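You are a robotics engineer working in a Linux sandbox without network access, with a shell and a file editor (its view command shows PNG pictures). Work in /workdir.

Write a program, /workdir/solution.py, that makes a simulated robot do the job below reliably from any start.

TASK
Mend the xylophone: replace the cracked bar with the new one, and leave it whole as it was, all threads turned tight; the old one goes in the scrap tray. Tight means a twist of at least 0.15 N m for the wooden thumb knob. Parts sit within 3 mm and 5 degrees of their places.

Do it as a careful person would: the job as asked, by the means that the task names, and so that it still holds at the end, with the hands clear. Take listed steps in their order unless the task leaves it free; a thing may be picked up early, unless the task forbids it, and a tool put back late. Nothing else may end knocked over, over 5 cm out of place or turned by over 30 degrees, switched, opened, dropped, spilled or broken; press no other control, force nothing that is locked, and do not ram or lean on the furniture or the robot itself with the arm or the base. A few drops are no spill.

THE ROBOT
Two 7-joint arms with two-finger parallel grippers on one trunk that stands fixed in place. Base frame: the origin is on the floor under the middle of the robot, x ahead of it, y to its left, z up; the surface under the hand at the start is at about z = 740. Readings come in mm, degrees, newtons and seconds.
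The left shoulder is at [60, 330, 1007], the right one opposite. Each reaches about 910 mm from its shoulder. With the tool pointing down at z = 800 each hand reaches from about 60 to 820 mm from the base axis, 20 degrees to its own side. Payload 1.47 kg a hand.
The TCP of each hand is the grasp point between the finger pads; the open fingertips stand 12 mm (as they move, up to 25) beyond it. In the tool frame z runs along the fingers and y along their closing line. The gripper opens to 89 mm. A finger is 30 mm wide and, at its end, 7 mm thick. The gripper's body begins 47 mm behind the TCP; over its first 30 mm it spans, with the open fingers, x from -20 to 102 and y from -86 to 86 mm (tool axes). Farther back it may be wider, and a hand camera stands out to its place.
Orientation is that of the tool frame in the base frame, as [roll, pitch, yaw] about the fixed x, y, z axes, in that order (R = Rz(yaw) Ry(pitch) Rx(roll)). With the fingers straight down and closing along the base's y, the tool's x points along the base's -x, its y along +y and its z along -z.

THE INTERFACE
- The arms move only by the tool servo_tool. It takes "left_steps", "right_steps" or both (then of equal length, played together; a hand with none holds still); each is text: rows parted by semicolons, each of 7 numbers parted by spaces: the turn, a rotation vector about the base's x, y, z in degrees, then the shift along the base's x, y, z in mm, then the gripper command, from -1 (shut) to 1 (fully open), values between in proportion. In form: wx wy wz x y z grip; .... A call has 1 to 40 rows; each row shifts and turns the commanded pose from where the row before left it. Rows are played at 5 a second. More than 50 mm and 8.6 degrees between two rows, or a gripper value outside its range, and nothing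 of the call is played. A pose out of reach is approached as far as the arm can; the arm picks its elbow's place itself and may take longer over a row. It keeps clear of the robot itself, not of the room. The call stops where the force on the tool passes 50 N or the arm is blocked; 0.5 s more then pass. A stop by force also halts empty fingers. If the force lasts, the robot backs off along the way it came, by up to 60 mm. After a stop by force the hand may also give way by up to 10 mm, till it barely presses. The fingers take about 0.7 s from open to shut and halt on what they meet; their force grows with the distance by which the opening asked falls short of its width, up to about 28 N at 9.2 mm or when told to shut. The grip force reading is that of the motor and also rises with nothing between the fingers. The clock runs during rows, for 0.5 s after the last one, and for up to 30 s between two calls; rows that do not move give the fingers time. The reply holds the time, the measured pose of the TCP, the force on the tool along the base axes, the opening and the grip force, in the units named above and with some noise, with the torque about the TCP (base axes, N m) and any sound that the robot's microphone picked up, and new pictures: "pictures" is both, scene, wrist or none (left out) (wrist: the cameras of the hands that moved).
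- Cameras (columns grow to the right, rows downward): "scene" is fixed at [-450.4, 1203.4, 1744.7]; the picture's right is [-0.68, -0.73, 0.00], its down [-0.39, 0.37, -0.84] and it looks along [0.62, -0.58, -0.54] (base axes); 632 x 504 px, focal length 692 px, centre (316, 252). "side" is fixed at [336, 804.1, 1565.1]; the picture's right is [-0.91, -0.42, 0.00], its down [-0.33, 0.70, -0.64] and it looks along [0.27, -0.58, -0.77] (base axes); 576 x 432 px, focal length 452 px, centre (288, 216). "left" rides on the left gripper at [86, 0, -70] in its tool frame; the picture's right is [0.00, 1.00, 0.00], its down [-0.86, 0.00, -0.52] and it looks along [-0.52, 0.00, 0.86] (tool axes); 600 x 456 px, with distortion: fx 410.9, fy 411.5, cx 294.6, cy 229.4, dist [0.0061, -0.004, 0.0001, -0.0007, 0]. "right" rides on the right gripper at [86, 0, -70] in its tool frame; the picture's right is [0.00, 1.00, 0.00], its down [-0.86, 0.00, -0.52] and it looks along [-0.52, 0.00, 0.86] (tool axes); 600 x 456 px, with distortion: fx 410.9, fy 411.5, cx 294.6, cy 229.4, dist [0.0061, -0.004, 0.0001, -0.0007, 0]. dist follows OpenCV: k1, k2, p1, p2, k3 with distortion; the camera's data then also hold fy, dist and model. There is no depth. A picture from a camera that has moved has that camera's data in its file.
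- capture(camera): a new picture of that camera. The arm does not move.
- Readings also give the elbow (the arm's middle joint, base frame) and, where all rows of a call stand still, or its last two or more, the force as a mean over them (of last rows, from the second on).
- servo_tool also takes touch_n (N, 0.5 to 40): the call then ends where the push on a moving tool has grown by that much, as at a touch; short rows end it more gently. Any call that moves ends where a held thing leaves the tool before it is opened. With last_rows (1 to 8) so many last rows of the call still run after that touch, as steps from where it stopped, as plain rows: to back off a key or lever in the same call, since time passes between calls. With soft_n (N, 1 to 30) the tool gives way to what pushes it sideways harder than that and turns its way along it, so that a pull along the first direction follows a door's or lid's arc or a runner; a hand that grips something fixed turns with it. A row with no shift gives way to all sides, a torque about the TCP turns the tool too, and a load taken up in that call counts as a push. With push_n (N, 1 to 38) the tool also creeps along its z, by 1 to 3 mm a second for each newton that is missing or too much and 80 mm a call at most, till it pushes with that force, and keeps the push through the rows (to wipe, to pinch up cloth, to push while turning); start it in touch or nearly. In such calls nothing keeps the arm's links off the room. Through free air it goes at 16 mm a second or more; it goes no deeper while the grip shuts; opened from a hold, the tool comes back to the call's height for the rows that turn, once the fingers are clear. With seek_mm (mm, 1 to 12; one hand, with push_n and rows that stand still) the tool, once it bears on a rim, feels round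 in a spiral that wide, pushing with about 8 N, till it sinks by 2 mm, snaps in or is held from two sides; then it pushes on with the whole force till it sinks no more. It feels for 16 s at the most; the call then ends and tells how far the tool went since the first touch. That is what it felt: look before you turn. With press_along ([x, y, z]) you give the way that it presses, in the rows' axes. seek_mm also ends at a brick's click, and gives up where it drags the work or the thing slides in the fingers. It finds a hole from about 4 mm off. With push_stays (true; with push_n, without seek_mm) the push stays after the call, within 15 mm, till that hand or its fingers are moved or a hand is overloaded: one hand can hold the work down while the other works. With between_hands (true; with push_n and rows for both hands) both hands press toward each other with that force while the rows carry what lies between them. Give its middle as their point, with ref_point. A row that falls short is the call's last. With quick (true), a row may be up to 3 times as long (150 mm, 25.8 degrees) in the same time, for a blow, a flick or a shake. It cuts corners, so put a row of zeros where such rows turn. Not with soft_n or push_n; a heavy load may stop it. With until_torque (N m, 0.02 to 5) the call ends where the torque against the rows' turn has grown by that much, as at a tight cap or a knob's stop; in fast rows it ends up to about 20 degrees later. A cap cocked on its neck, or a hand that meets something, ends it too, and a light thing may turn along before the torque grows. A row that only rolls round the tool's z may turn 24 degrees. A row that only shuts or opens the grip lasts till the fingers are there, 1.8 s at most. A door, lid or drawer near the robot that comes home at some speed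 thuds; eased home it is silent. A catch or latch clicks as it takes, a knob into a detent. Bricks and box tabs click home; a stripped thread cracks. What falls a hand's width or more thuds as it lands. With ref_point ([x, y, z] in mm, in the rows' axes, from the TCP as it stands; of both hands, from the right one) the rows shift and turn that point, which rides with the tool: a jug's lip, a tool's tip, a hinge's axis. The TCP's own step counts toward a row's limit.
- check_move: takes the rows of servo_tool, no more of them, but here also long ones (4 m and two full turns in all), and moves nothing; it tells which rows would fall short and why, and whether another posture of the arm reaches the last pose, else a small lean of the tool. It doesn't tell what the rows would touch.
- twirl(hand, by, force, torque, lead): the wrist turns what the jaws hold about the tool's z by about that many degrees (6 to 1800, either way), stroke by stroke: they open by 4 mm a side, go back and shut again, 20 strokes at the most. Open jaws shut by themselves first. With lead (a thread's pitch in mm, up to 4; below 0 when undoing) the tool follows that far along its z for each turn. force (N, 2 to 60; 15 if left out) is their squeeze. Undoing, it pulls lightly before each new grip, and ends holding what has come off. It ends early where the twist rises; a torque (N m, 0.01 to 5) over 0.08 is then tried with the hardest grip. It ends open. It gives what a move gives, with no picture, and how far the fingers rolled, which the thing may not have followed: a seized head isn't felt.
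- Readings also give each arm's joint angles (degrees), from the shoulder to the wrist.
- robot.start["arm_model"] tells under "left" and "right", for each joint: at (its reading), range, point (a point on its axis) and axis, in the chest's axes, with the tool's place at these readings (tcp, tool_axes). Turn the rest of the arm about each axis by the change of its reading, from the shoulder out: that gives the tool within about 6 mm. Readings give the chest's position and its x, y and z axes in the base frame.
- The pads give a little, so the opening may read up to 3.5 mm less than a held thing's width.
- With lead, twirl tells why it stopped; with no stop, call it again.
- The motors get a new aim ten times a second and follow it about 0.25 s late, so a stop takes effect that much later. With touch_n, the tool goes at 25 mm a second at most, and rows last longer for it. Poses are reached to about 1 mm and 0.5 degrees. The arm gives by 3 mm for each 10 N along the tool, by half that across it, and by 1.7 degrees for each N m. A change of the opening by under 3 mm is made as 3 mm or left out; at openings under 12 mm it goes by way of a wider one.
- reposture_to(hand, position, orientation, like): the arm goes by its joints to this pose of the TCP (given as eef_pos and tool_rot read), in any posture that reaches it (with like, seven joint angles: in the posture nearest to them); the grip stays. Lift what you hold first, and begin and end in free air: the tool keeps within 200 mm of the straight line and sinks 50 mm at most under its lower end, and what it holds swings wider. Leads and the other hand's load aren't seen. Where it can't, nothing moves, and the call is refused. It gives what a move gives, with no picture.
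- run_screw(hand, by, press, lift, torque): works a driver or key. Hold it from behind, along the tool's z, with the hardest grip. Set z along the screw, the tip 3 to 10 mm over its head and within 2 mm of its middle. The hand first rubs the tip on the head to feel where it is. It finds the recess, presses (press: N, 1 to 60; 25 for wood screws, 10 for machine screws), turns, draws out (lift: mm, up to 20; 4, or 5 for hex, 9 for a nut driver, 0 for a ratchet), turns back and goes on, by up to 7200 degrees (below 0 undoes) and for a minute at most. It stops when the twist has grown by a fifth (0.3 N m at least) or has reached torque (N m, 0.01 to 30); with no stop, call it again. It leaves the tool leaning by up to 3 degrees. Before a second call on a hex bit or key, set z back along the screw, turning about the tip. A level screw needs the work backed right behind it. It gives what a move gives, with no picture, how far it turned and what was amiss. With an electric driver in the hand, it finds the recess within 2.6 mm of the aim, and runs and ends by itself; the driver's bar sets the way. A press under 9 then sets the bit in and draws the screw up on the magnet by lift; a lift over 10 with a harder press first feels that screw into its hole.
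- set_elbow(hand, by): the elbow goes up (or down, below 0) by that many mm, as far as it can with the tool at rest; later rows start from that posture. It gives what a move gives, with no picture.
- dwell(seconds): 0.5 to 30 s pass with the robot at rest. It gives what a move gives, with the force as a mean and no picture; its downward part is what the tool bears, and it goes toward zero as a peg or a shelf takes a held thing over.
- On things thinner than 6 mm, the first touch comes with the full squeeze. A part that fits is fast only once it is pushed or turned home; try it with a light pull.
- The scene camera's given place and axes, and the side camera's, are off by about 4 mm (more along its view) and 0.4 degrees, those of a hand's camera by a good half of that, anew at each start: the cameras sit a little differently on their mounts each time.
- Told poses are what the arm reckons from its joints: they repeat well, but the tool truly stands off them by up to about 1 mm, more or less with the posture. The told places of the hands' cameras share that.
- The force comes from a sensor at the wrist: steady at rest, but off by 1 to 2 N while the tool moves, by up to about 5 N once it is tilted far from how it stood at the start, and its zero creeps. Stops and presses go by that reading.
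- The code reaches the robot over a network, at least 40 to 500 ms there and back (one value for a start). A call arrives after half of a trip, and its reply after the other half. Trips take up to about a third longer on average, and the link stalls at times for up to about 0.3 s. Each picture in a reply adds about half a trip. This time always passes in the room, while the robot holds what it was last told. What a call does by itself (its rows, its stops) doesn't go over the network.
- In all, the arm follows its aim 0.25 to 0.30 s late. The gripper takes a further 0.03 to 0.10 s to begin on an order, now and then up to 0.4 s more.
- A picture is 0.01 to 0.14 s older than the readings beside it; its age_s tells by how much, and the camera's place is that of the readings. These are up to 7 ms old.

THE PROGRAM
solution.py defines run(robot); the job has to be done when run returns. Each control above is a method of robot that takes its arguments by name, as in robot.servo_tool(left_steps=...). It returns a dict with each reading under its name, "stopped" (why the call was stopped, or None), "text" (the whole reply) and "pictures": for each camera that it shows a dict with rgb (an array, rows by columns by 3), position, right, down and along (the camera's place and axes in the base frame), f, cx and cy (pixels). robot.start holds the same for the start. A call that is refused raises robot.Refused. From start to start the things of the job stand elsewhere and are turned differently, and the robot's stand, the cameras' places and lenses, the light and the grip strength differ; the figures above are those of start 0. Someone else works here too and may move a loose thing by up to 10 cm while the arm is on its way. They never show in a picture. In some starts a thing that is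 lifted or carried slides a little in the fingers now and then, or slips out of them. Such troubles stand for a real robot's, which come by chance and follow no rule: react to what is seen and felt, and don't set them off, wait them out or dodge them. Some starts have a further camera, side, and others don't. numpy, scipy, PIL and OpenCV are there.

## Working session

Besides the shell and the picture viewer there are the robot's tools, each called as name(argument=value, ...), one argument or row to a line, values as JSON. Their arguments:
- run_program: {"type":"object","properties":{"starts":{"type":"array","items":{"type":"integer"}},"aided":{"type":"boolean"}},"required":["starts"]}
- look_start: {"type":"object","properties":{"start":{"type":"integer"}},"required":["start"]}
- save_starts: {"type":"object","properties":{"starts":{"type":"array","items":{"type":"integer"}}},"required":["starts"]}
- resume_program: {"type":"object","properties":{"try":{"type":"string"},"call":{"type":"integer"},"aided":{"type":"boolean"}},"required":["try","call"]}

Start 0 reads:
time: 0.0
left_eef_pos: [416.0, 443.1, 1077.2]
left_tool_rot: [-180.0, 0.0, -179.9]
left_ft_force: [0.0, 0.0, 0.0]
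left_torque: [0.0, 0.01, 0.0]
left_opening: 88.8
left_grasp_force: 0.2
left_joint angles: [-52.4, -23.6, 27.8, 118.9, 10.8, 82.3, 152.0]
left_elbow: [34.0, 256.0, 1293.8]
right_eef_pos: [495.8, 7.6, 996.3]
right_tool_rot: [180.0, 0.1, -180.0]
right_ft_force: [0.1, 0.1, 0.0]
right_torque: [-0.01, 0.01, 0.0]
right_opening: 88.8
right_grasp_force: 0.0
right_joint angles: [22.7, 15.4, 17.5, 93.5, -4.9, 71.7, -138.9]
right_elbow: [169.9, -267.0, 1276.0]
chest position: [-0.2, 0.2, 1006.8]
chest axes: [[1.0, 0.0002, 0.0], [-0.0002, 1.0, 0.0], [0.0, 0.0, 1.0]]
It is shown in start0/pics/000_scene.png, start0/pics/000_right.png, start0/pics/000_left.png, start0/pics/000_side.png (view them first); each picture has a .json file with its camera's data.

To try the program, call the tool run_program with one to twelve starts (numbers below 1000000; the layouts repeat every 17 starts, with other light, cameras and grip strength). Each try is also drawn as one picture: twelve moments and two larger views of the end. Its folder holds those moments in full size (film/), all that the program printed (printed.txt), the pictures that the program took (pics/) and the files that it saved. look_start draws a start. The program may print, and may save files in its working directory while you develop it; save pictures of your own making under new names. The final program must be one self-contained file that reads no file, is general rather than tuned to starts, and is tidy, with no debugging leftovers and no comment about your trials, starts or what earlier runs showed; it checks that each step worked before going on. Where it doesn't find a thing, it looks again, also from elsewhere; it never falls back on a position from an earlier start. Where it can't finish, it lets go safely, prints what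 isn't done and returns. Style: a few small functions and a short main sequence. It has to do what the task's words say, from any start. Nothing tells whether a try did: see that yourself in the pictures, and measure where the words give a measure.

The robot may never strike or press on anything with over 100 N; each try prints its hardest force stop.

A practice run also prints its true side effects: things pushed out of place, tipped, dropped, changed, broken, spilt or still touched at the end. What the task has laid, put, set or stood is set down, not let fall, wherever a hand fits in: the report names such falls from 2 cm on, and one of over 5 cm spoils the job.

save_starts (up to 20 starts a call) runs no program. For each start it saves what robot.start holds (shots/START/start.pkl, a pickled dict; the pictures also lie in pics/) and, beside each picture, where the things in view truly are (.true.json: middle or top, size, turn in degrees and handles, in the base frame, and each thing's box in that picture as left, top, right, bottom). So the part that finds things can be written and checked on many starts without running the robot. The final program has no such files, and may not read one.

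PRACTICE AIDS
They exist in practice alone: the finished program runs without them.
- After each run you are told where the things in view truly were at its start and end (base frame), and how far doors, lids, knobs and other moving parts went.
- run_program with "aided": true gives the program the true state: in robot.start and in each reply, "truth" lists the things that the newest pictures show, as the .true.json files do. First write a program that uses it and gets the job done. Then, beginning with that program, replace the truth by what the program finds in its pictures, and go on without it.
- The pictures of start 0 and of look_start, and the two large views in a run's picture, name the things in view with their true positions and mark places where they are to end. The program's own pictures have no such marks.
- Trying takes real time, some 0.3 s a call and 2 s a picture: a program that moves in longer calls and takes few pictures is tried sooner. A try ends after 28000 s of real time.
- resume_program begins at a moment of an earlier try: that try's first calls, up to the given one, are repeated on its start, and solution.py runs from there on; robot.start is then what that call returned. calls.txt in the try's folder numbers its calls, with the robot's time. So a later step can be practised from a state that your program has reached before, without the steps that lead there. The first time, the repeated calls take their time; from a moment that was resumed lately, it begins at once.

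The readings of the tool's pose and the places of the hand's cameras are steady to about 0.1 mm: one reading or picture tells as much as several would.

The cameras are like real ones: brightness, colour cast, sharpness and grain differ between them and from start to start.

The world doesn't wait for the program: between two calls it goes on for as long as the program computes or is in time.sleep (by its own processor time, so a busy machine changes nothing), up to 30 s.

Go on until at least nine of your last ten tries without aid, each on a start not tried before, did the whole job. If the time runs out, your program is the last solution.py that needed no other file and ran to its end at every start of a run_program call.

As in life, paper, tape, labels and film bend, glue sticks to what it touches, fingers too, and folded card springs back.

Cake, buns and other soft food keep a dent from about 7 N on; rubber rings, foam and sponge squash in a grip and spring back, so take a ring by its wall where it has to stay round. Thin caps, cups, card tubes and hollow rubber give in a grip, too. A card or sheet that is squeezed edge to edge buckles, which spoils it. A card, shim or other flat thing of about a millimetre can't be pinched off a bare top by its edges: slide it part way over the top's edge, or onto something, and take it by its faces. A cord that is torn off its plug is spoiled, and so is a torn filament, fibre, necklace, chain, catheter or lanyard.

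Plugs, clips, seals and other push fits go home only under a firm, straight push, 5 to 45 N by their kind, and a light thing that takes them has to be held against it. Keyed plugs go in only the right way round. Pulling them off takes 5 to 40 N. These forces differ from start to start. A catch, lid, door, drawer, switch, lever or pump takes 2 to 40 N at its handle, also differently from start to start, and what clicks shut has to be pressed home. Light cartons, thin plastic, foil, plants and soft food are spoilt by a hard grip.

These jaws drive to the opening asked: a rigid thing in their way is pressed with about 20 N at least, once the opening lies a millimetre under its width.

```bash
cd /workdir; ls -laR . | head -50; cat start0/pics/*.json; nproc; free -g; python3 -c "import numpy, scipy, cv2, PIL; print(numpy.__version__, scipy.__version__, cv2.__version__)"
```

```text
.:
total 16
drwxr-xr-x  4 agent agent 4096 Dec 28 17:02 .
drwxr-xr-x 22 root  root  4096 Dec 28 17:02 ..
drwxr-xr-x  2 agent agent 4096 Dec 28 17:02 pics
drwxr-xr-x  3 agent agent 4096 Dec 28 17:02 start0

./pics:
total 8
drwxr-xr-x 2 agent agent 4096 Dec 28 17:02 .
drwxr-xr-x 4 agent agent 4096 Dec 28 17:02 ..

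./start0:
total 12
drwxr-xr-x 3 agent agent 4096 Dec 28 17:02 .
drwxr-xr-x 4 agent agent 4096 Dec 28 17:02 ..
drwxr-xr-x 2 agent agent 4096 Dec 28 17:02 pics

./start0/pics:
total 1496
drwxr-xr-x 2 agent agent   4096 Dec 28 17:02 .
drwxr-xr-x 3 agent agent   4096 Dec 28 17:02 ..
-rw-r--r-- 1 agent agent    269 Jan  1  1970 000_left.json
-rw-r--r-- 1 agent agent 309567 Jan  1  1970 000_left.png
-rw-r--r-- 1 agent agent    267 Jan  1  1970 000_right.json
-rw-r--r-- 1 agent agent 299546 Jan  1  1970 000_right.png
-rw-r--r-- 1 agent agent    199 Jan  1  1970 000_scene.json
-rw-r--r-- 1 agent agent 511816 Jan  1  1970 000_scene.png
-rw-r--r-- 1 agent agent    196 Jan  1  1970 000_side.json
-rw-r--r-- 1 agent agent 379990 Jan  1  1970 000_side.png
{"position": [330.2, 442.7, 1147.5], "right": [-0.0007, 1.0, 0.0005], "down": [0.856, 0.0003, 0.5169], "along": [0.5169, 0.0008, -0.856], "f": 410.9, "cx": 294.6, "cy": 229.4, "fy": 411.5, "dist": [0.0061, -0.004, 0.0001, -0.0007, 0], "model": "radial", "age_s": 0.023}{"position": [410.0, 7.7, 1066.1], "right": [0.0007, 1.0, 0.0], "down": [0.8551, -0.0006, 0.5185], "along": [0.5185, -0.0003, -0.8551], "f": 410.9, "cx": 294.6, "cy": 229.4, "fy": 411.5, "dist": [0.0061, -0.004, 0.0001, -0.0007, 0], "model": "radial", "age_s": 0.022}{"position": [-450.4, 1203.4, 1744.7], "right": [-0.6816, -0.7317, 0.0], "down": [-0.3924, 0.3655, -0.8441], "along": [0.6176, -0.5753, -0.5362], "f": 692.4, "cx": 316.0, "cy": 252.0, "age_s": 0.055}{"position": [336.0, 804.1, 1565.1], "right": [-0.9059, -0.4235, 0.0], "down": [-0.3255, 0.6962, -0.6399], "along": [0.271, -0.5796, -0.7685], "f": 452.1, "cx": 288.0, "cy": 216.0, "age_s": 0.101}2
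               total        used        free      shared  buff/cache   available
Mem:               3           0           3           0           0           3
Swap:              0           0           0
2.3.5 1.16.1 4.12.0
```

View /workdir/start0/pics/000_scene.png

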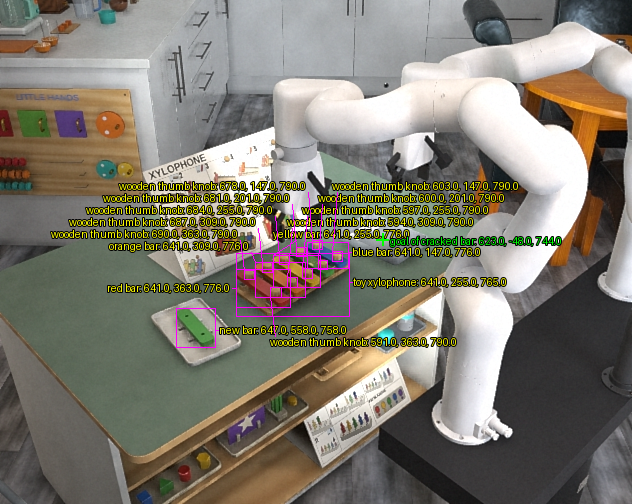

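View /workdir/start0/pics/000_right.png

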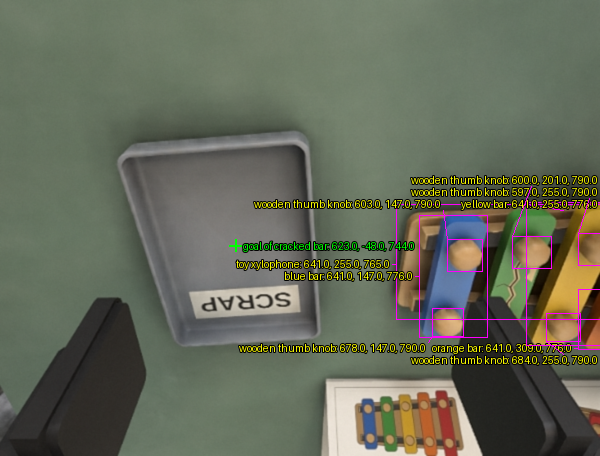

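View /workdir/start0/pics/000_left.png

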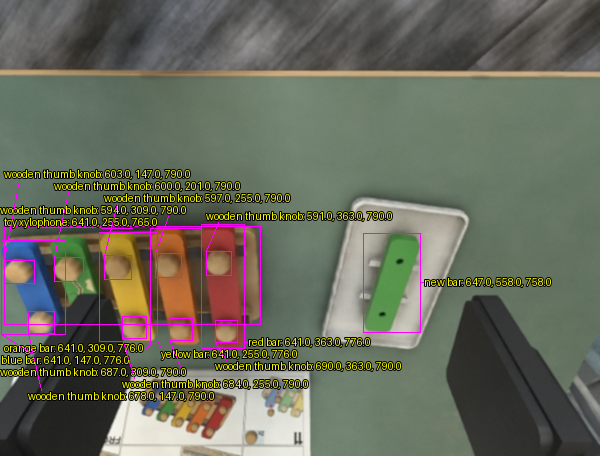

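View /workdir/start0/pics/000_side.png

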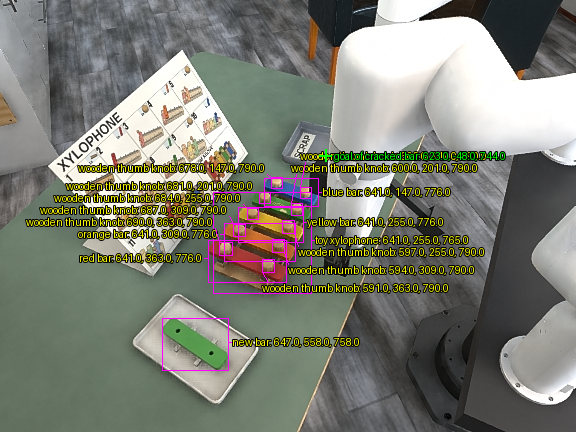

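save_starts(
  starts=[0,1,2,3,4,5,6,7,8,9,10,11,12,13,14,15,16],
)

```text
shots/0: start.pkl, pics/000_scene.true.json, pics/000_right.true.json, pics/000_left.true.json, pics/000_side.true.json
shots/1: start.pkl, pics/000_scene.true.json, pics/000_right.true.json, pics/000_left.true.json, pics/000_side.true.json
shots/2: start.pkl, pics/000_scene.true.json, pics/000_right.true.json, pics/000_left.true.json, pics/000_side.true.json
shots/3: start.pkl, pics/000_scene.true.json, pics/000_right.true.json, pics/000_left.true.json, pics/000_side.true.json
shots/4: start.pkl, pics/000_scene.true.json, pics/000_right.true.json, pics/000_left.true.json, pics/000_side.true.json
shots/5: start.pkl, pics/000_scene.true.json, pics/000_right.true.json, pics/000_left.true.json, pics/000_side.true.json
shots/6: start.pkl, pics/000_scene.true.json, pics/000_right.true.json, pics/000_left.true.json, pics/000_side.true.json
shots/7: start.pkl, pics/000_scene.true.json, pics/000_right.true.json, pics/000_left.true.json, pics/000_side.true.json
shots/8: start.pkl, pics/000_scene.true.json, pics/000_right.true.json, pics/000_left.true.json, pics/000_side.true.json
shots/9: start.pkl, pics/000_scene.true.json, pics/000_right.true.json, pics/000_left.true.json, pics/000_side.true.json
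shots/10: start.pkl, pics/000_scene.true.json, pics/000_right.true.json, pics/000_left.true.json, pics/000_side.true.json
shots/11: start.pkl, pics/000_scene.true.json, pics/000_right.true.json, pics/000_left.true.json, pics/000_side.true.json
shots/12: start.pkl, pics/000_scene.true.json, pics/000_right.true.json, pics/000_left.true.json, pics/000_side.true.json
shots/13: start.pkl, pics/000_scene.true.json, pics/000_right.true.json, pics/000_left.true.json, pics/000_side.true.json
shots/14: start.pkl, pics/000_scene.true.json, pics/000_right.true.json, pics/000_left.true.json, pics/000_side.true.json
shots/15: start.pkl, pics/000_scene.true.json, pics/000_right.true.json, pics/000_left.true.json, pics/000_side.true.json
shots/16: start.pkl, pics/000_scene.true.json, pics/000_right.true.json, pics/000_left.true.json, pics/000_side.true.json
```

```bash
cd /workdir; ls -R shots/0 shots/1; python3 -c "
import pickle
s=pickle.load(open('shots/0/start.pkl','rb'))
for k,v in s.items():
    if k=='pictures':
        for c,p in v.items(): print(c,{a:(b if a!='rgb' else b.shape) for a,b in p.items()})
    else: print(k,v)
"; for f in shots/0/pics/*.true.json; do echo $f; cat $f; echo; done
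```

```text
shots/0:
pics
start.pkl

shots/0/pics:
000_left.json
000_left.png
000_left.true.json
000_right.json
000_right.png
000_right.true.json
000_scene.json
000_scene.png
000_scene.true.json
000_side.json
000_side.png
000_side.true.json

shots/1:
pics
start.pkl

shots/1/pics:
000_left.json
000_left.png
000_left.true.json
000_right.json
000_right.png
000_right.true.json
000_scene.json
000_scene.png
000_scene.true.json
000_side.json
000_side.png
000_side.true.json
stopped None
text time: 0.0
left_eef_pos: [416.0, 443.1, 1077.2]
left_tool_rot: [-180.0, 0.0, -179.9]
left_ft_force: [0.0, 0.0, 0.0]
left_torque: [0.0, 0.01, 0.0]
left_opening: 88.8
left_grasp_force: 0.2
left_joint angles: [-52.4, -23.6, 27.8, 118.9, 10.8, 82.3, 152.0]
left_elbow: [34.0, 256.0, 1293.8]
right_eef_pos: [495.8, 7.6, 996.3]
right_tool_rot: [180.0, 0.1, -180.0]
right_ft_force: [0.1, 0.1, 0.0]
right_torque: [-0.01, 0.01, 0.0]
right_opening: 88.8
right_grasp_force: 0.0
right_joint angles: [22.7, 15.4, 17.5, 93.5, -4.9, 71.7, -138.9]
right_elbow: [169.9, -267.0, 1276.0]
chest position: [-0.2, 0.2, 1006.8]
chest axes: [[1.0, 0.0002, 0.0], [-0.0002, 1.0, 0.0], [0.0, 0.0, 1.0]]
time 0.0
left_eef_pos [416.0, 443.1, 1077.2]
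left_tool_rot [-180.0, 0.0, -179.9]
left_ft_force [0.0, 0.0, 0.0]
left_torque [0.0, 0.01, 0.0]
left_opening 88.8
left_grasp_force 0.2
left_joint angles [-52.4, -23.6, 27.8, 118.9, 10.8, 82.3, 152.0]
left_elbow [34.0, 256.0, 1293.8]
right_eef_pos [495.8, 7.6, 996.3]
right_tool_rot [180.0, 0.1, -180.0]
right_ft_force [0.1, 0.1, 0.0]
right_torque [-0.01, 0.01, 0.0]
right_opening 88.8
right_grasp_force 0.0
right_joint angles [22.7, 15.4, 17.5, 93.5, -4.9, 71.7, -138.9]
right_elbow [169.9, -267.0, 1276.0]
chest position [-0.2, 0.2, 1006.8]
chest axes [[1.0, 0.0002, 0.0], [-0.0002, 1.0, 0.0], [0.0, 0.0, 1.0]]
scene {'position': array([-450.4, 1203.4, 1744.7]), 'right': array([-0.6816, -0.7317,  0.    ]), 'down': array([-0.3924,  0.3655, -0.8441]), 'along': array([ 0.6176, -0.5753, -0.5362]), 'f': 692.4, 'cx': 316.0, 'cy': 252.0, 'age_s': 0.055, 'rgb': (504, 632, 3)}
right {'position': array([ 410. ,    7.7, 1066.1]), 'right': array([7.e-04, 1.e+00, 0.e+00]), 'down': array([ 8.551e-01, -6.000e-04,  5.185e-01]), 'along': array([ 5.185e-01, -3.000e-04, -8.551e-01]), 'f': 410.9, 'cx': 294.6, 'cy': 229.4, 'fy': 411.5, 'dist': array([ 0.0061, -0.004 ,  0.0001, -0.0007,  0.    ]), 'model': 'radial', 'age_s': 0.022, 'rgb': (456, 600, 3)}
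left {'position': array([ 330.2,  442.7, 1147.5]), 'right': array([-7.e-04,  1.e+00,  5.e-04]), 'down': array([8.560e-01, 3.000e-04, 5.169e-01]), 'along': array([ 5.169e-01,  8.000e-04, -8.560e-01]), 'f': 410.9, 'cx': 294.6, 'cy': 229.4, 'fy': 411.5, 'dist': array([ 0.0061, -0.004 ,  0.0001, -0.0007,  0.    ]), 'model': 'radial', 'age_s': 0.023, 'rgb': (456, 600, 3)}
side {'position': array([ 336. ,  804.1, 1565.1]), 'right': array([-0.9059, -0.4235,  0.    ]), 'down': array([-0.3255,  0.6962, -0.6399]), 'along': array([ 0.271 , -0.5796, -0.7685]), 'f': 452.1, 'cx': 288.0, 'cy': 216.0, 'age_s': 0.101, 'rgb': (432, 576, 3)}
arm_model {'left': {'at': [-52.39, -23.64, 27.82, 118.94, 10.84, 82.33, 152.05], 'range': [[-175.0, 175.0], [-116.0, 118.0], [-175.0, 175.0], [-3.0, 181.0], [-175.0, 175.0], [-95.0, 178.0], [-175.0, 175.0]], 'point': [[60.0, 330.0, 0.0], [60.0, 330.0, 0.0], [-11.7, 236.9, 268.4], [33.7, 255.7, 287.0], [349.1, 407.2, 316.9], [349.1, 407.2, 316.9], [416.2, 443.0, 220.0]], 'axis': [[0.0, 0.0, -1.0], [-0.7921, 0.6103, 0.0], [0.2447, 0.3176, -0.9161], [-0.4397, 0.8785, 0.1871], [-0.8747, -0.4661, 0.1329], [-0.4702, 0.8826, 0.0007], [-0.0002, -0.0009, 1.0]], 'slides': [False, False, False, False, False, False, False], 'tcp': [416.2, 443.1, 70.2], 'tool_axes': [[-1.0, -0.0016, -0.0002], [-0.0016, 1.0, 0.0009], [0.0002, 0.0009, -1.0]]}, 'right': {'at': [22.68, 15.36, 17.46, 93.54, -4.87, 71.74, -138.93], 'range': [[-175.0, 175.0], [-116.0, 118.0], [-175.0, 175.0], [-3.0, 181.0], [-175.0, 175.0], [-95.0, 178.0], [-175.0, 175.0]], 'point': [[60.0, -330.0, 0.0], [60.0, -330.0, 0.0], [131.6, -300.1, 282.5], [170.1, -266.9, 269.3], [437.9, -42.3, 235.9], [437.9, -42.3, 235.9], [495.4, 7.7, 139.0]], 'axis': [[0.0, 0.0, 1.0], [-0.3855, 0.9227, 0.0], [0.2444, 0.1021,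 0.9643], [-0.6348, 0.7686, 0.0795], [0.7165, 0.624, -0.3117], [-0.657, 0.7539, -0.0011], [0.002, 0.0003, -1.0]], 'slides': [False, False, False, False, False, False, False], 'tcp': [495.7, 7.7, -10.8], 'tool_axes': [[-1.0, 0.0, -0.002], [0.0, 1.0, 0.0003], [0.002, 0.0003, -1.0]]}}
shots/0/pics/000_left.true.json
{"time_s": 0.0, "things": [{"name": "toy xylophone", "centre": [641.0, 255.0, 765.0], "size": [290.0, 135.0, 50.0], "yaw": -90.0, "tilt": 0, "foot_top_z": [740.0, 790.0], "box": [4, 226, 260, 324]}, {"name": "red bar", "centre": [641.0, 363.0, 776.0], "size": [34.0, 172.0, 12.0], "yaw": -90.0, "tilt": 0, "foot_top_z": [770.0, 782.0], "box": [201, 224, 244, 348]}, {"name": "orange bar", "centre": [641.0, 309.0, 776.0], "size": [34.0, 161.0, 12.0], "yaw": -90.0, "tilt": 0, "foot_top_z": [770.0, 782.0], "box": [150, 228, 201, 345]}, {"name": "yellow bar", "centre": [641.0, 255.0, 776.0], "size": [34.0, 150.0, 12.0], "yaw": -90.0, "tilt": 0, "foot_top_z": [770.0, 782.0], "box": [99, 232, 157, 341]}, {"name": "new bar", "centre": [647.0, 558.0, 758.0], "size": [34.0, 139.0, 12.0], "yaw": -98.0, "tilt": 0, "foot_top_z": [752.0, 764.0], "box": [363, 233, 420, 332]}, {"name": "blue bar", "centre": [641.0, 147.0, 776.0], "size": [34.0, 128.0, 12.0], "yaw": -90.0, "tilt": 0, "foot_top_z": [770.0, 782.0], "box": [1, 240, 65, 334]}, {"name": "wooden thumb knob", "centre": [591.0, 363.0, 790.0], "size": [25.0, 25.0, 17.0], "yaw": -90.0, "tilt": 0, "foot_top_z": [782.0, 799.0], "box": [206, 251, 231, 275]}, {"name": "wooden thumb knob", "centre": [690.0, 363.0, 790.0], "size": [25.0, 25.0, 17.0], "yaw": -90.0, "tilt": 0, "foot_top_z": [782.0, 799.0], "box": [215, 320, 237, 342]}, {"name": "wooden thumb knob", "centre": [594.0, 309.0, 790.0], "size": [25.0, 25.0, 17.0], "yaw":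 -90.0, "tilt": 0, "foot_top_z": [782.0, 799.0], "box": [155, 253, 181, 277]}, {"name": "wooden thumb knob", "centre": [687.0, 309.0, 790.0], "size": [25.0, 25.0, 17.0], "yaw": -90.0, "tilt": 0, "foot_top_z": [782.0, 799.0], "box": [169, 318, 192, 340]}, {"name": "wooden thumb knob", "centre": [597.0, 255.0, 790.0], "size": [25.0, 25.0, 17.0], "yaw": -90.0, "tilt": 0, "foot_top_z": [782.0, 799.0], "box": [104, 255, 131, 279]}, {"name": "wooden thumb knob", "centre": [684.0, 255.0, 790.0], "size": [25.0, 25.0, 17.0], "yaw": -90.0, "tilt": 0, "foot_top_z": [782.0, 799.0], "box": [122, 316, 146, 338]}, {"name": "wooden thumb knob", "centre": [600.0, 201.0, 790.0], "size": [25.0, 25.0, 17.0], "yaw": -90.0, "tilt": 0, "foot_top_z": [782.0, 799.0], "box": [54, 257, 83, 281]}, {"name": "wooden thumb knob", "centre": [681.0, 201.0, 790.0], "size": [25.0, 25.0, 17.0], "yaw": -90.0, "tilt": 0, "foot_top_z": [782.0, 799.0]}, {"name": "wooden thumb knob", "centre": [603.0, 147.0, 790.0], "size": [25.0, 25.0, 17.0], "yaw": -90.0, "tilt": 0, "foot_top_z": [782.0, 799.0], "box": [4, 260, 34, 283]}, {"name": "wooden thumb knob", "centre": [678.0, 147.0, 790.0], "size": [25.0, 25.0, 17.0], "yaw": -90.0, "tilt": 0, "foot_top_z": [782.0, 799.0], "box": [28, 311, 54, 333]}]}
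shots/0/pics/000_right.true.json
{"time_s": 0.0, "things": [{"name": "toy xylophone", "centre": [641.0, 255.0, 765.0], "size": [290.0, 135.0, 50.0], "yaw": -90.0, "tilt": 0, "foot_top_z": [740.0, 790.0], "box": [396, 204, 601, 319]}, {"name": "red bar", "centre": [641.0, 363.0, 776.0], "size": [34.0, 172.0, 12.0], "yaw": -90.0, "tilt": 0, "foot_top_z": [770.0, 782.0]}, {"name": "orange bar", "centre": [641.0, 309.0, 776.0], "size": [34.0, 161.0, 12.0], "yaw": -90.0, "tilt": 0, "foot_top_z": [770.0, 782.0], "box": [578, 289, 601, 349]}, {"name": "yellow bar", "centre": [641.0, 255.0, 776.0], "size": [34.0, 150.0, 12.0], "yaw": -90.0, "tilt": 0, "foot_top_z": [770.0, 782.0], "box": [526, 202, 601, 345]}, {"name": "new bar", "centre": [647.0, 558.0, 758.0], "size": [34.0, 139.0, 12.0], "yaw": -98.0, "tilt": 0, "foot_top_z": [752.0, 764.0]}, {"name": "blue bar", "centre": [641.0, 147.0, 776.0], "size": [34.0, 128.0, 12.0], "yaw": -90.0, "tilt": 0, "foot_top_z": [770.0, 782.0], "box": [419, 215, 487, 337]}, {"name": "wooden thumb knob", "centre": [591.0, 363.0, 790.0], "size": [25.0, 25.0, 17.0], "yaw": -90.0, "tilt": 0, "foot_top_z": [782.0, 799.0]}, {"name": "wooden thumb knob", "centre": [690.0, 363.0, 790.0], "size": [25.0, 25.0, 17.0], "yaw": -90.0, "tilt": 0, "foot_top_z": [782.0, 799.0]}, {"name": "wooden thumb knob", "centre": [594.0, 309.0, 790.0], "size": [25.0, 25.0, 17.0], "yaw": -90.0, "tilt": 0, "foot_top_z": [782.0, 799.0]}, {"name": "wooden thumb knob", "centre": [687.0, 309.0, 790.0], "size": [25.0, 25.0, 17.0], "yaw": -90.0, "tilt": 0, "foot_top_z": [782.0, 799.0]}, {"name": "wooden thumb knob", "centre": [597.0, 255.0, 790.0], "size": [25.0, 25.0, 17.0], "yaw": -90.0, "tilt": 0, "foot_top_z": [782.0, 799.0], "box": [578, 233, 601, 265]}, {"name": "wooden thumb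 knob", "centre": [684.0, 255.0, 790.0], "size": [25.0, 25.0, 17.0], "yaw": -90.0, "tilt": 0, "foot_top_z": [782.0, 799.0], "box": [546, 313, 580, 341]}, {"name": "wooden thumb knob", "centre": [600.0, 201.0, 790.0], "size": [25.0, 25.0, 17.0], "yaw": -90.0, "tilt": 0, "foot_top_z": [782.0, 799.0], "box": [512, 236, 551, 268]}, {"name": "wooden thumb knob", "centre": [681.0, 201.0, 790.0], "size": [25.0, 25.0, 17.0], "yaw": -90.0, "tilt": 0, "foot_top_z": [782.0, 799.0]}, {"name": "wooden thumb knob", "centre": [603.0, 147.0, 790.0], "size": [25.0, 25.0, 17.0], "yaw": -90.0, "tilt": 0, "foot_top_z": [782.0, 799.0], "box": [447, 239, 482, 271]}, {"name": "wooden thumb knob", "centre": [678.0, 147.0, 790.0], "size": [25.0, 25.0, 17.0], "yaw": -90.0, "tilt": 0, "foot_top_z": [782.0, 799.0], "box": [432, 308, 463, 336]}]}
shots/0/pics/000_scene.true.json
{"time_s": 0.0, "things": [{"name": "toy xylophone", "centre": [641.0, 255.0, 765.0], "size": [290.0, 135.0, 50.0], "yaw": -90.0, "tilt": 0, "foot_top_z": [740.0, 790.0], "box": [236, 253, 349, 316]}, {"name": "red bar", "centre": [641.0, 363.0, 776.0], "size": [34.0, 172.0, 12.0], "yaw": -90.0, "tilt": 0, "foot_top_z": [770.0, 782.0], "box": [236, 269, 290, 307]}, {"name": "orange bar", "centre": [641.0, 309.0, 776.0], "size": [34.0, 161.0, 12.0], "yaw": -90.0, "tilt": 0, "foot_top_z": [770.0, 782.0], "box": [255, 262, 305, 297]}, {"name": "yellow bar", "centre": [641.0, 255.0, 776.0], "size": [34.0, 150.0, 12.0], "yaw": -90.0, "tilt": 0, "foot_top_z": [770.0, 782.0], "box": [273, 255, 320, 287]}, {"name": "new bar", "centre": [647.0, 558.0, 758.0], "size": [34.0, 139.0, 12.0], "yaw": -98.0, "tilt": 0, "foot_top_z": [752.0, 764.0], "box": [176, 308, 215, 347]}, {"name": "blue bar", "centre": [641.0, 147.0, 776.0], "size": [34.0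, 128.0, 12.0], "yaw": -90.0, "tilt": 0, "foot_top_z": [770.0, 782.0], "box": [307, 242, 348, 268]}, {"name": "wooden thumb knob", "centre": [591.0, 363.0, 790.0], "size": [25.0, 25.0, 17.0], "yaw": -90.0, "tilt": 0, "foot_top_z": [782.0, 799.0], "box": [270, 287, 281, 297]}, {"name": "wooden thumb knob", "centre": [690.0, 363.0, 790.0], "size": [25.0, 25.0, 17.0], "yaw": -90.0, "tilt": 0, "foot_top_z": [782.0, 799.0], "box": [244, 270, 254, 279]}, {"name": "wooden thumb knob", "centre": [594.0, 309.0, 790.0], "size": [25.0, 25.0, 17.0], "yaw": -90.0, "tilt": 0, "foot_top_z": [782.0, 799.0], "box": [287, 277, 297, 287]}, {"name": "wooden thumb knob", "centre": [687.0, 309.0, 790.0], "size": [25.0, 25.0, 17.0], "yaw": -90.0, "tilt": 0, "foot_top_z": [782.0, 799.0], "box": [262, 262, 272, 272]}, {"name": "wooden thumb knob", "centre": [597.0, 255.0, 790.0], "size": [25.0, 25.0, 17.0], "yaw": -90.0, "tilt": 0, "foot_top_z": [782.0, 799.0], "box": [302, 268, 312, 278]}, {"name": "wooden thumb knob", "centre": [684.0, 255.0, 790.0], "size": [25.0, 25.0, 17.0], "yaw": -90.0, "tilt": 0, "foot_top_z": [782.0, 799.0], "box": [279, 255, 289, 264]}, {"name": "wooden thumb knob", "centre": [600.0, 201.0, 790.0], "size": [25.0, 25.0, 17.0], "yaw": -90.0, "tilt": 0, "foot_top_z": [782.0, 799.0], "box": [318, 260, 327, 269]}, {"name": "wooden thumb knob", "centre": [681.0, 201.0, 790.0], "size": [25.0, 25.0, 17.0], "yaw": -90.0, "tilt": 0, "foot_top_z": [782.0, 799.0], "box": [296, 247, 306, 256]}, {"name": "wooden thumb knob", "centre": [603.0, 147.0, 790.0], "size": [25.0, 25.0, 17.0], "yaw": -90.0, "tilt": 0, "foot_top_z": [782.0, 799.0], "box": [332, 251, 342, 261]}, {"name": "wooden thumb knob", "centre": [678.0, 147.0, 790.0], "size": [25.0, 25.0, 17.0], "yaw": -90.0, "tilt": 0,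 "foot_top_z": [782.0, 799.0], "box": [312, 240, 322, 249]}]}
shots/0/pics/000_side.true.json
{"time_s": 0.0, "things": [{"name": "toy xylophone", "centre": [641.0, 255.0, 765.0], "size": [290.0, 135.0, 50.0], "yaw": -90.0, "tilt": 0, "foot_top_z": [740.0, 790.0], "box": [213, 192, 311, 293]}, {"name": "red bar", "centre": [641.0, 363.0, 776.0], "size": [34.0, 172.0, 12.0], "yaw": -90.0, "tilt": 0, "foot_top_z": [770.0, 782.0], "box": [208, 240, 286, 282]}, {"name": "orange bar", "centre": [641.0, 309.0, 776.0], "size": [34.0, 161.0, 12.0], "yaw": -90.0, "tilt": 0, "foot_top_z": [770.0, 782.0], "box": [224, 223, 295, 261]}, {"name": "yellow bar", "centre": [641.0, 255.0, 776.0], "size": [34.0, 150.0, 12.0], "yaw": -90.0, "tilt": 0, "foot_top_z": [770.0, 782.0], "box": [238, 207, 303, 242]}, {"name": "new bar", "centre": [647.0, 558.0, 758.0], "size": [34.0, 139.0, 12.0], "yaw": -98.0, "tilt": 0, "foot_top_z": [752.0, 764.0], "box": [162, 318, 228, 370]}, {"name": "blue bar", "centre": [641.0, 147.0, 776.0], "size": [34.0, 128.0, 12.0], "yaw": -90.0, "tilt": 0, "foot_top_z": [770.0, 782.0], "box": [264, 178, 318, 206]}, {"name": "wooden thumb knob", "centre": [591.0, 363.0, 790.0], "size": [25.0, 25.0, 17.0], "yaw": -90.0, "tilt": 0, "foot_top_z": [782.0, 799.0], "box": [262, 259, 274, 272]}, {"name": "wooden thumb knob", "centre": [690.0, 363.0, 790.0], "size": [25.0, 25.0, 17.0], "yaw": -90.0, "tilt": 0, "foot_top_z": [782.0, 799.0], "box": [219, 242, 232, 255]}, {"name": "wooden thumb knob", "centre": [594.0, 309.0, 790.0], "size": [25.0, 25.0, 17.0], "yaw": -90.0, "tilt": 0, "foot_top_z": [782.0, 799.0], "box": [272, 239, 284, 252]}, {"name": "wooden thumb knob", "centre": [687.0, 309.0, 790.0], "size": [25.0, 25.0, 17.0], "yaw": -90.0, "tilt": 0, "foot_top_z": [782.0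, 799.0], "box": [233, 224, 245, 236]}, {"name": "wooden thumb knob", "centre": [597.0, 255.0, 790.0], "size": [25.0, 25.0, 17.0], "yaw": -90.0, "tilt": 0, "foot_top_z": [782.0, 799.0], "box": [282, 220, 294, 233]}, {"name": "wooden thumb knob", "centre": [684.0, 255.0, 790.0], "size": [25.0, 25.0, 17.0], "yaw": -90.0, "tilt": 0, "foot_top_z": [782.0, 799.0], "box": [247, 208, 258, 219]}, {"name": "wooden thumb knob", "centre": [600.0, 201.0, 790.0], "size": [25.0, 25.0, 17.0], "yaw": -90.0, "tilt": 0, "foot_top_z": [782.0, 799.0], "box": [291, 203, 302, 215]}, {"name": "wooden thumb knob", "centre": [681.0, 201.0, 790.0], "size": [25.0, 25.0, 17.0], "yaw": -90.0, "tilt": 0, "foot_top_z": [782.0, 799.0], "box": [259, 192, 270, 203]}, {"name": "wooden thumb knob", "centre": [603.0, 147.0, 790.0], "size": [25.0, 25.0, 17.0], "yaw": -90.0, "tilt": 0, "foot_top_z": [782.0, 799.0], "box": [300, 187, 311, 198]}, {"name": "wooden thumb knob", "centre": [678.0, 147.0, 790.0], "size": [25.0, 25.0, 17.0], "yaw": -90.0, "tilt": 0, "foot_top_z": [782.0, 799.0], "box": [271, 177, 282, 188]}]}
```

```bash
cd /workdir; python3 -c "
import pickle, json, numpy as np
from PIL import Image
for i in range(17):
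    s=pickle.load(open(f'shots/{i}/start.pkl','rb'))
    print('==',i, 'L',s['left_eef_pos'],s['left_tool_rot'],'R',s['right_eef_pos'],s['right_tool_rot'], 'chest',s['chest position'], [k for k in ('scene','side','left','right') if k in s], s['scene']['position'])
    th={}
    import glob
    for f in glob.glob(f'shots/{i}/pics/*.true.json'):
        for t in json.load(open(f))['things']:
            th[(t['name'],tuple(t['centre']))]=t
    for k,t in sorted(th.items()):
        if 'knob' in k[0]: continue
        print('   ',t['name'],t['centre'],t['size'],t['yaw'],t['foot_top_z'])
    print('    knobs',[t['centre'][:2] for k,t in sorted(th.items()) if 'knob' in k[0]], set(tuple(t['size']) for k,t in th.items() if 'knob' in k[0]))
"

```

```text
Traceback (most recent call last):
  File "<string>", line 6, in <module>
    print('==',i, 'L',s['left_eef_pos'],s['left_tool_rot'],'R',s['right_eef_pos'],s['right_tool_rot'], 'chest',s['chest position'], [k for k in ('scene','side','left','right') if k in s], s['scene']['position'])
                                                                                                                                                                                            ~^^^^^^^^^
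KeyError: 'scene'
```

```bash
cd /workdir; mkdir -p dev; python3 -c "
import pickle, numpy as np, cv2
for cam in ('scene','left','right'):
  for part,rng in enumerate([range(0,9),range(9,17)]):
    ims=[]
    for i in rng:
        s=pickle.load(open(f'shots/{i}/start.pkl','rb'))
        im=cv2.resize(s[cam]['rgb'],(600,456))[:,:,::-1].copy()
        cv2.putText(im,str(i),(10,30),0,1,(0,0,255),2)
        ims.append(im)
    while len(ims)<9: ims.append(np.zeros_like(ims[0]))
    cv2.imwrite(f'dev/m_{cam}_{part}.jpg',np.vstack([np.hstack(ims[r*3:r*3+3]) for r in range(3)]))
"

```

```text
Traceback (most recent call last):
  File "<string>", line 8, in <module>
    im=cv2.resize(s[cam]['rgb'],(600,456))[:,:,::-1].copy()
                  ~^^^^^
KeyError: 'scene'
```

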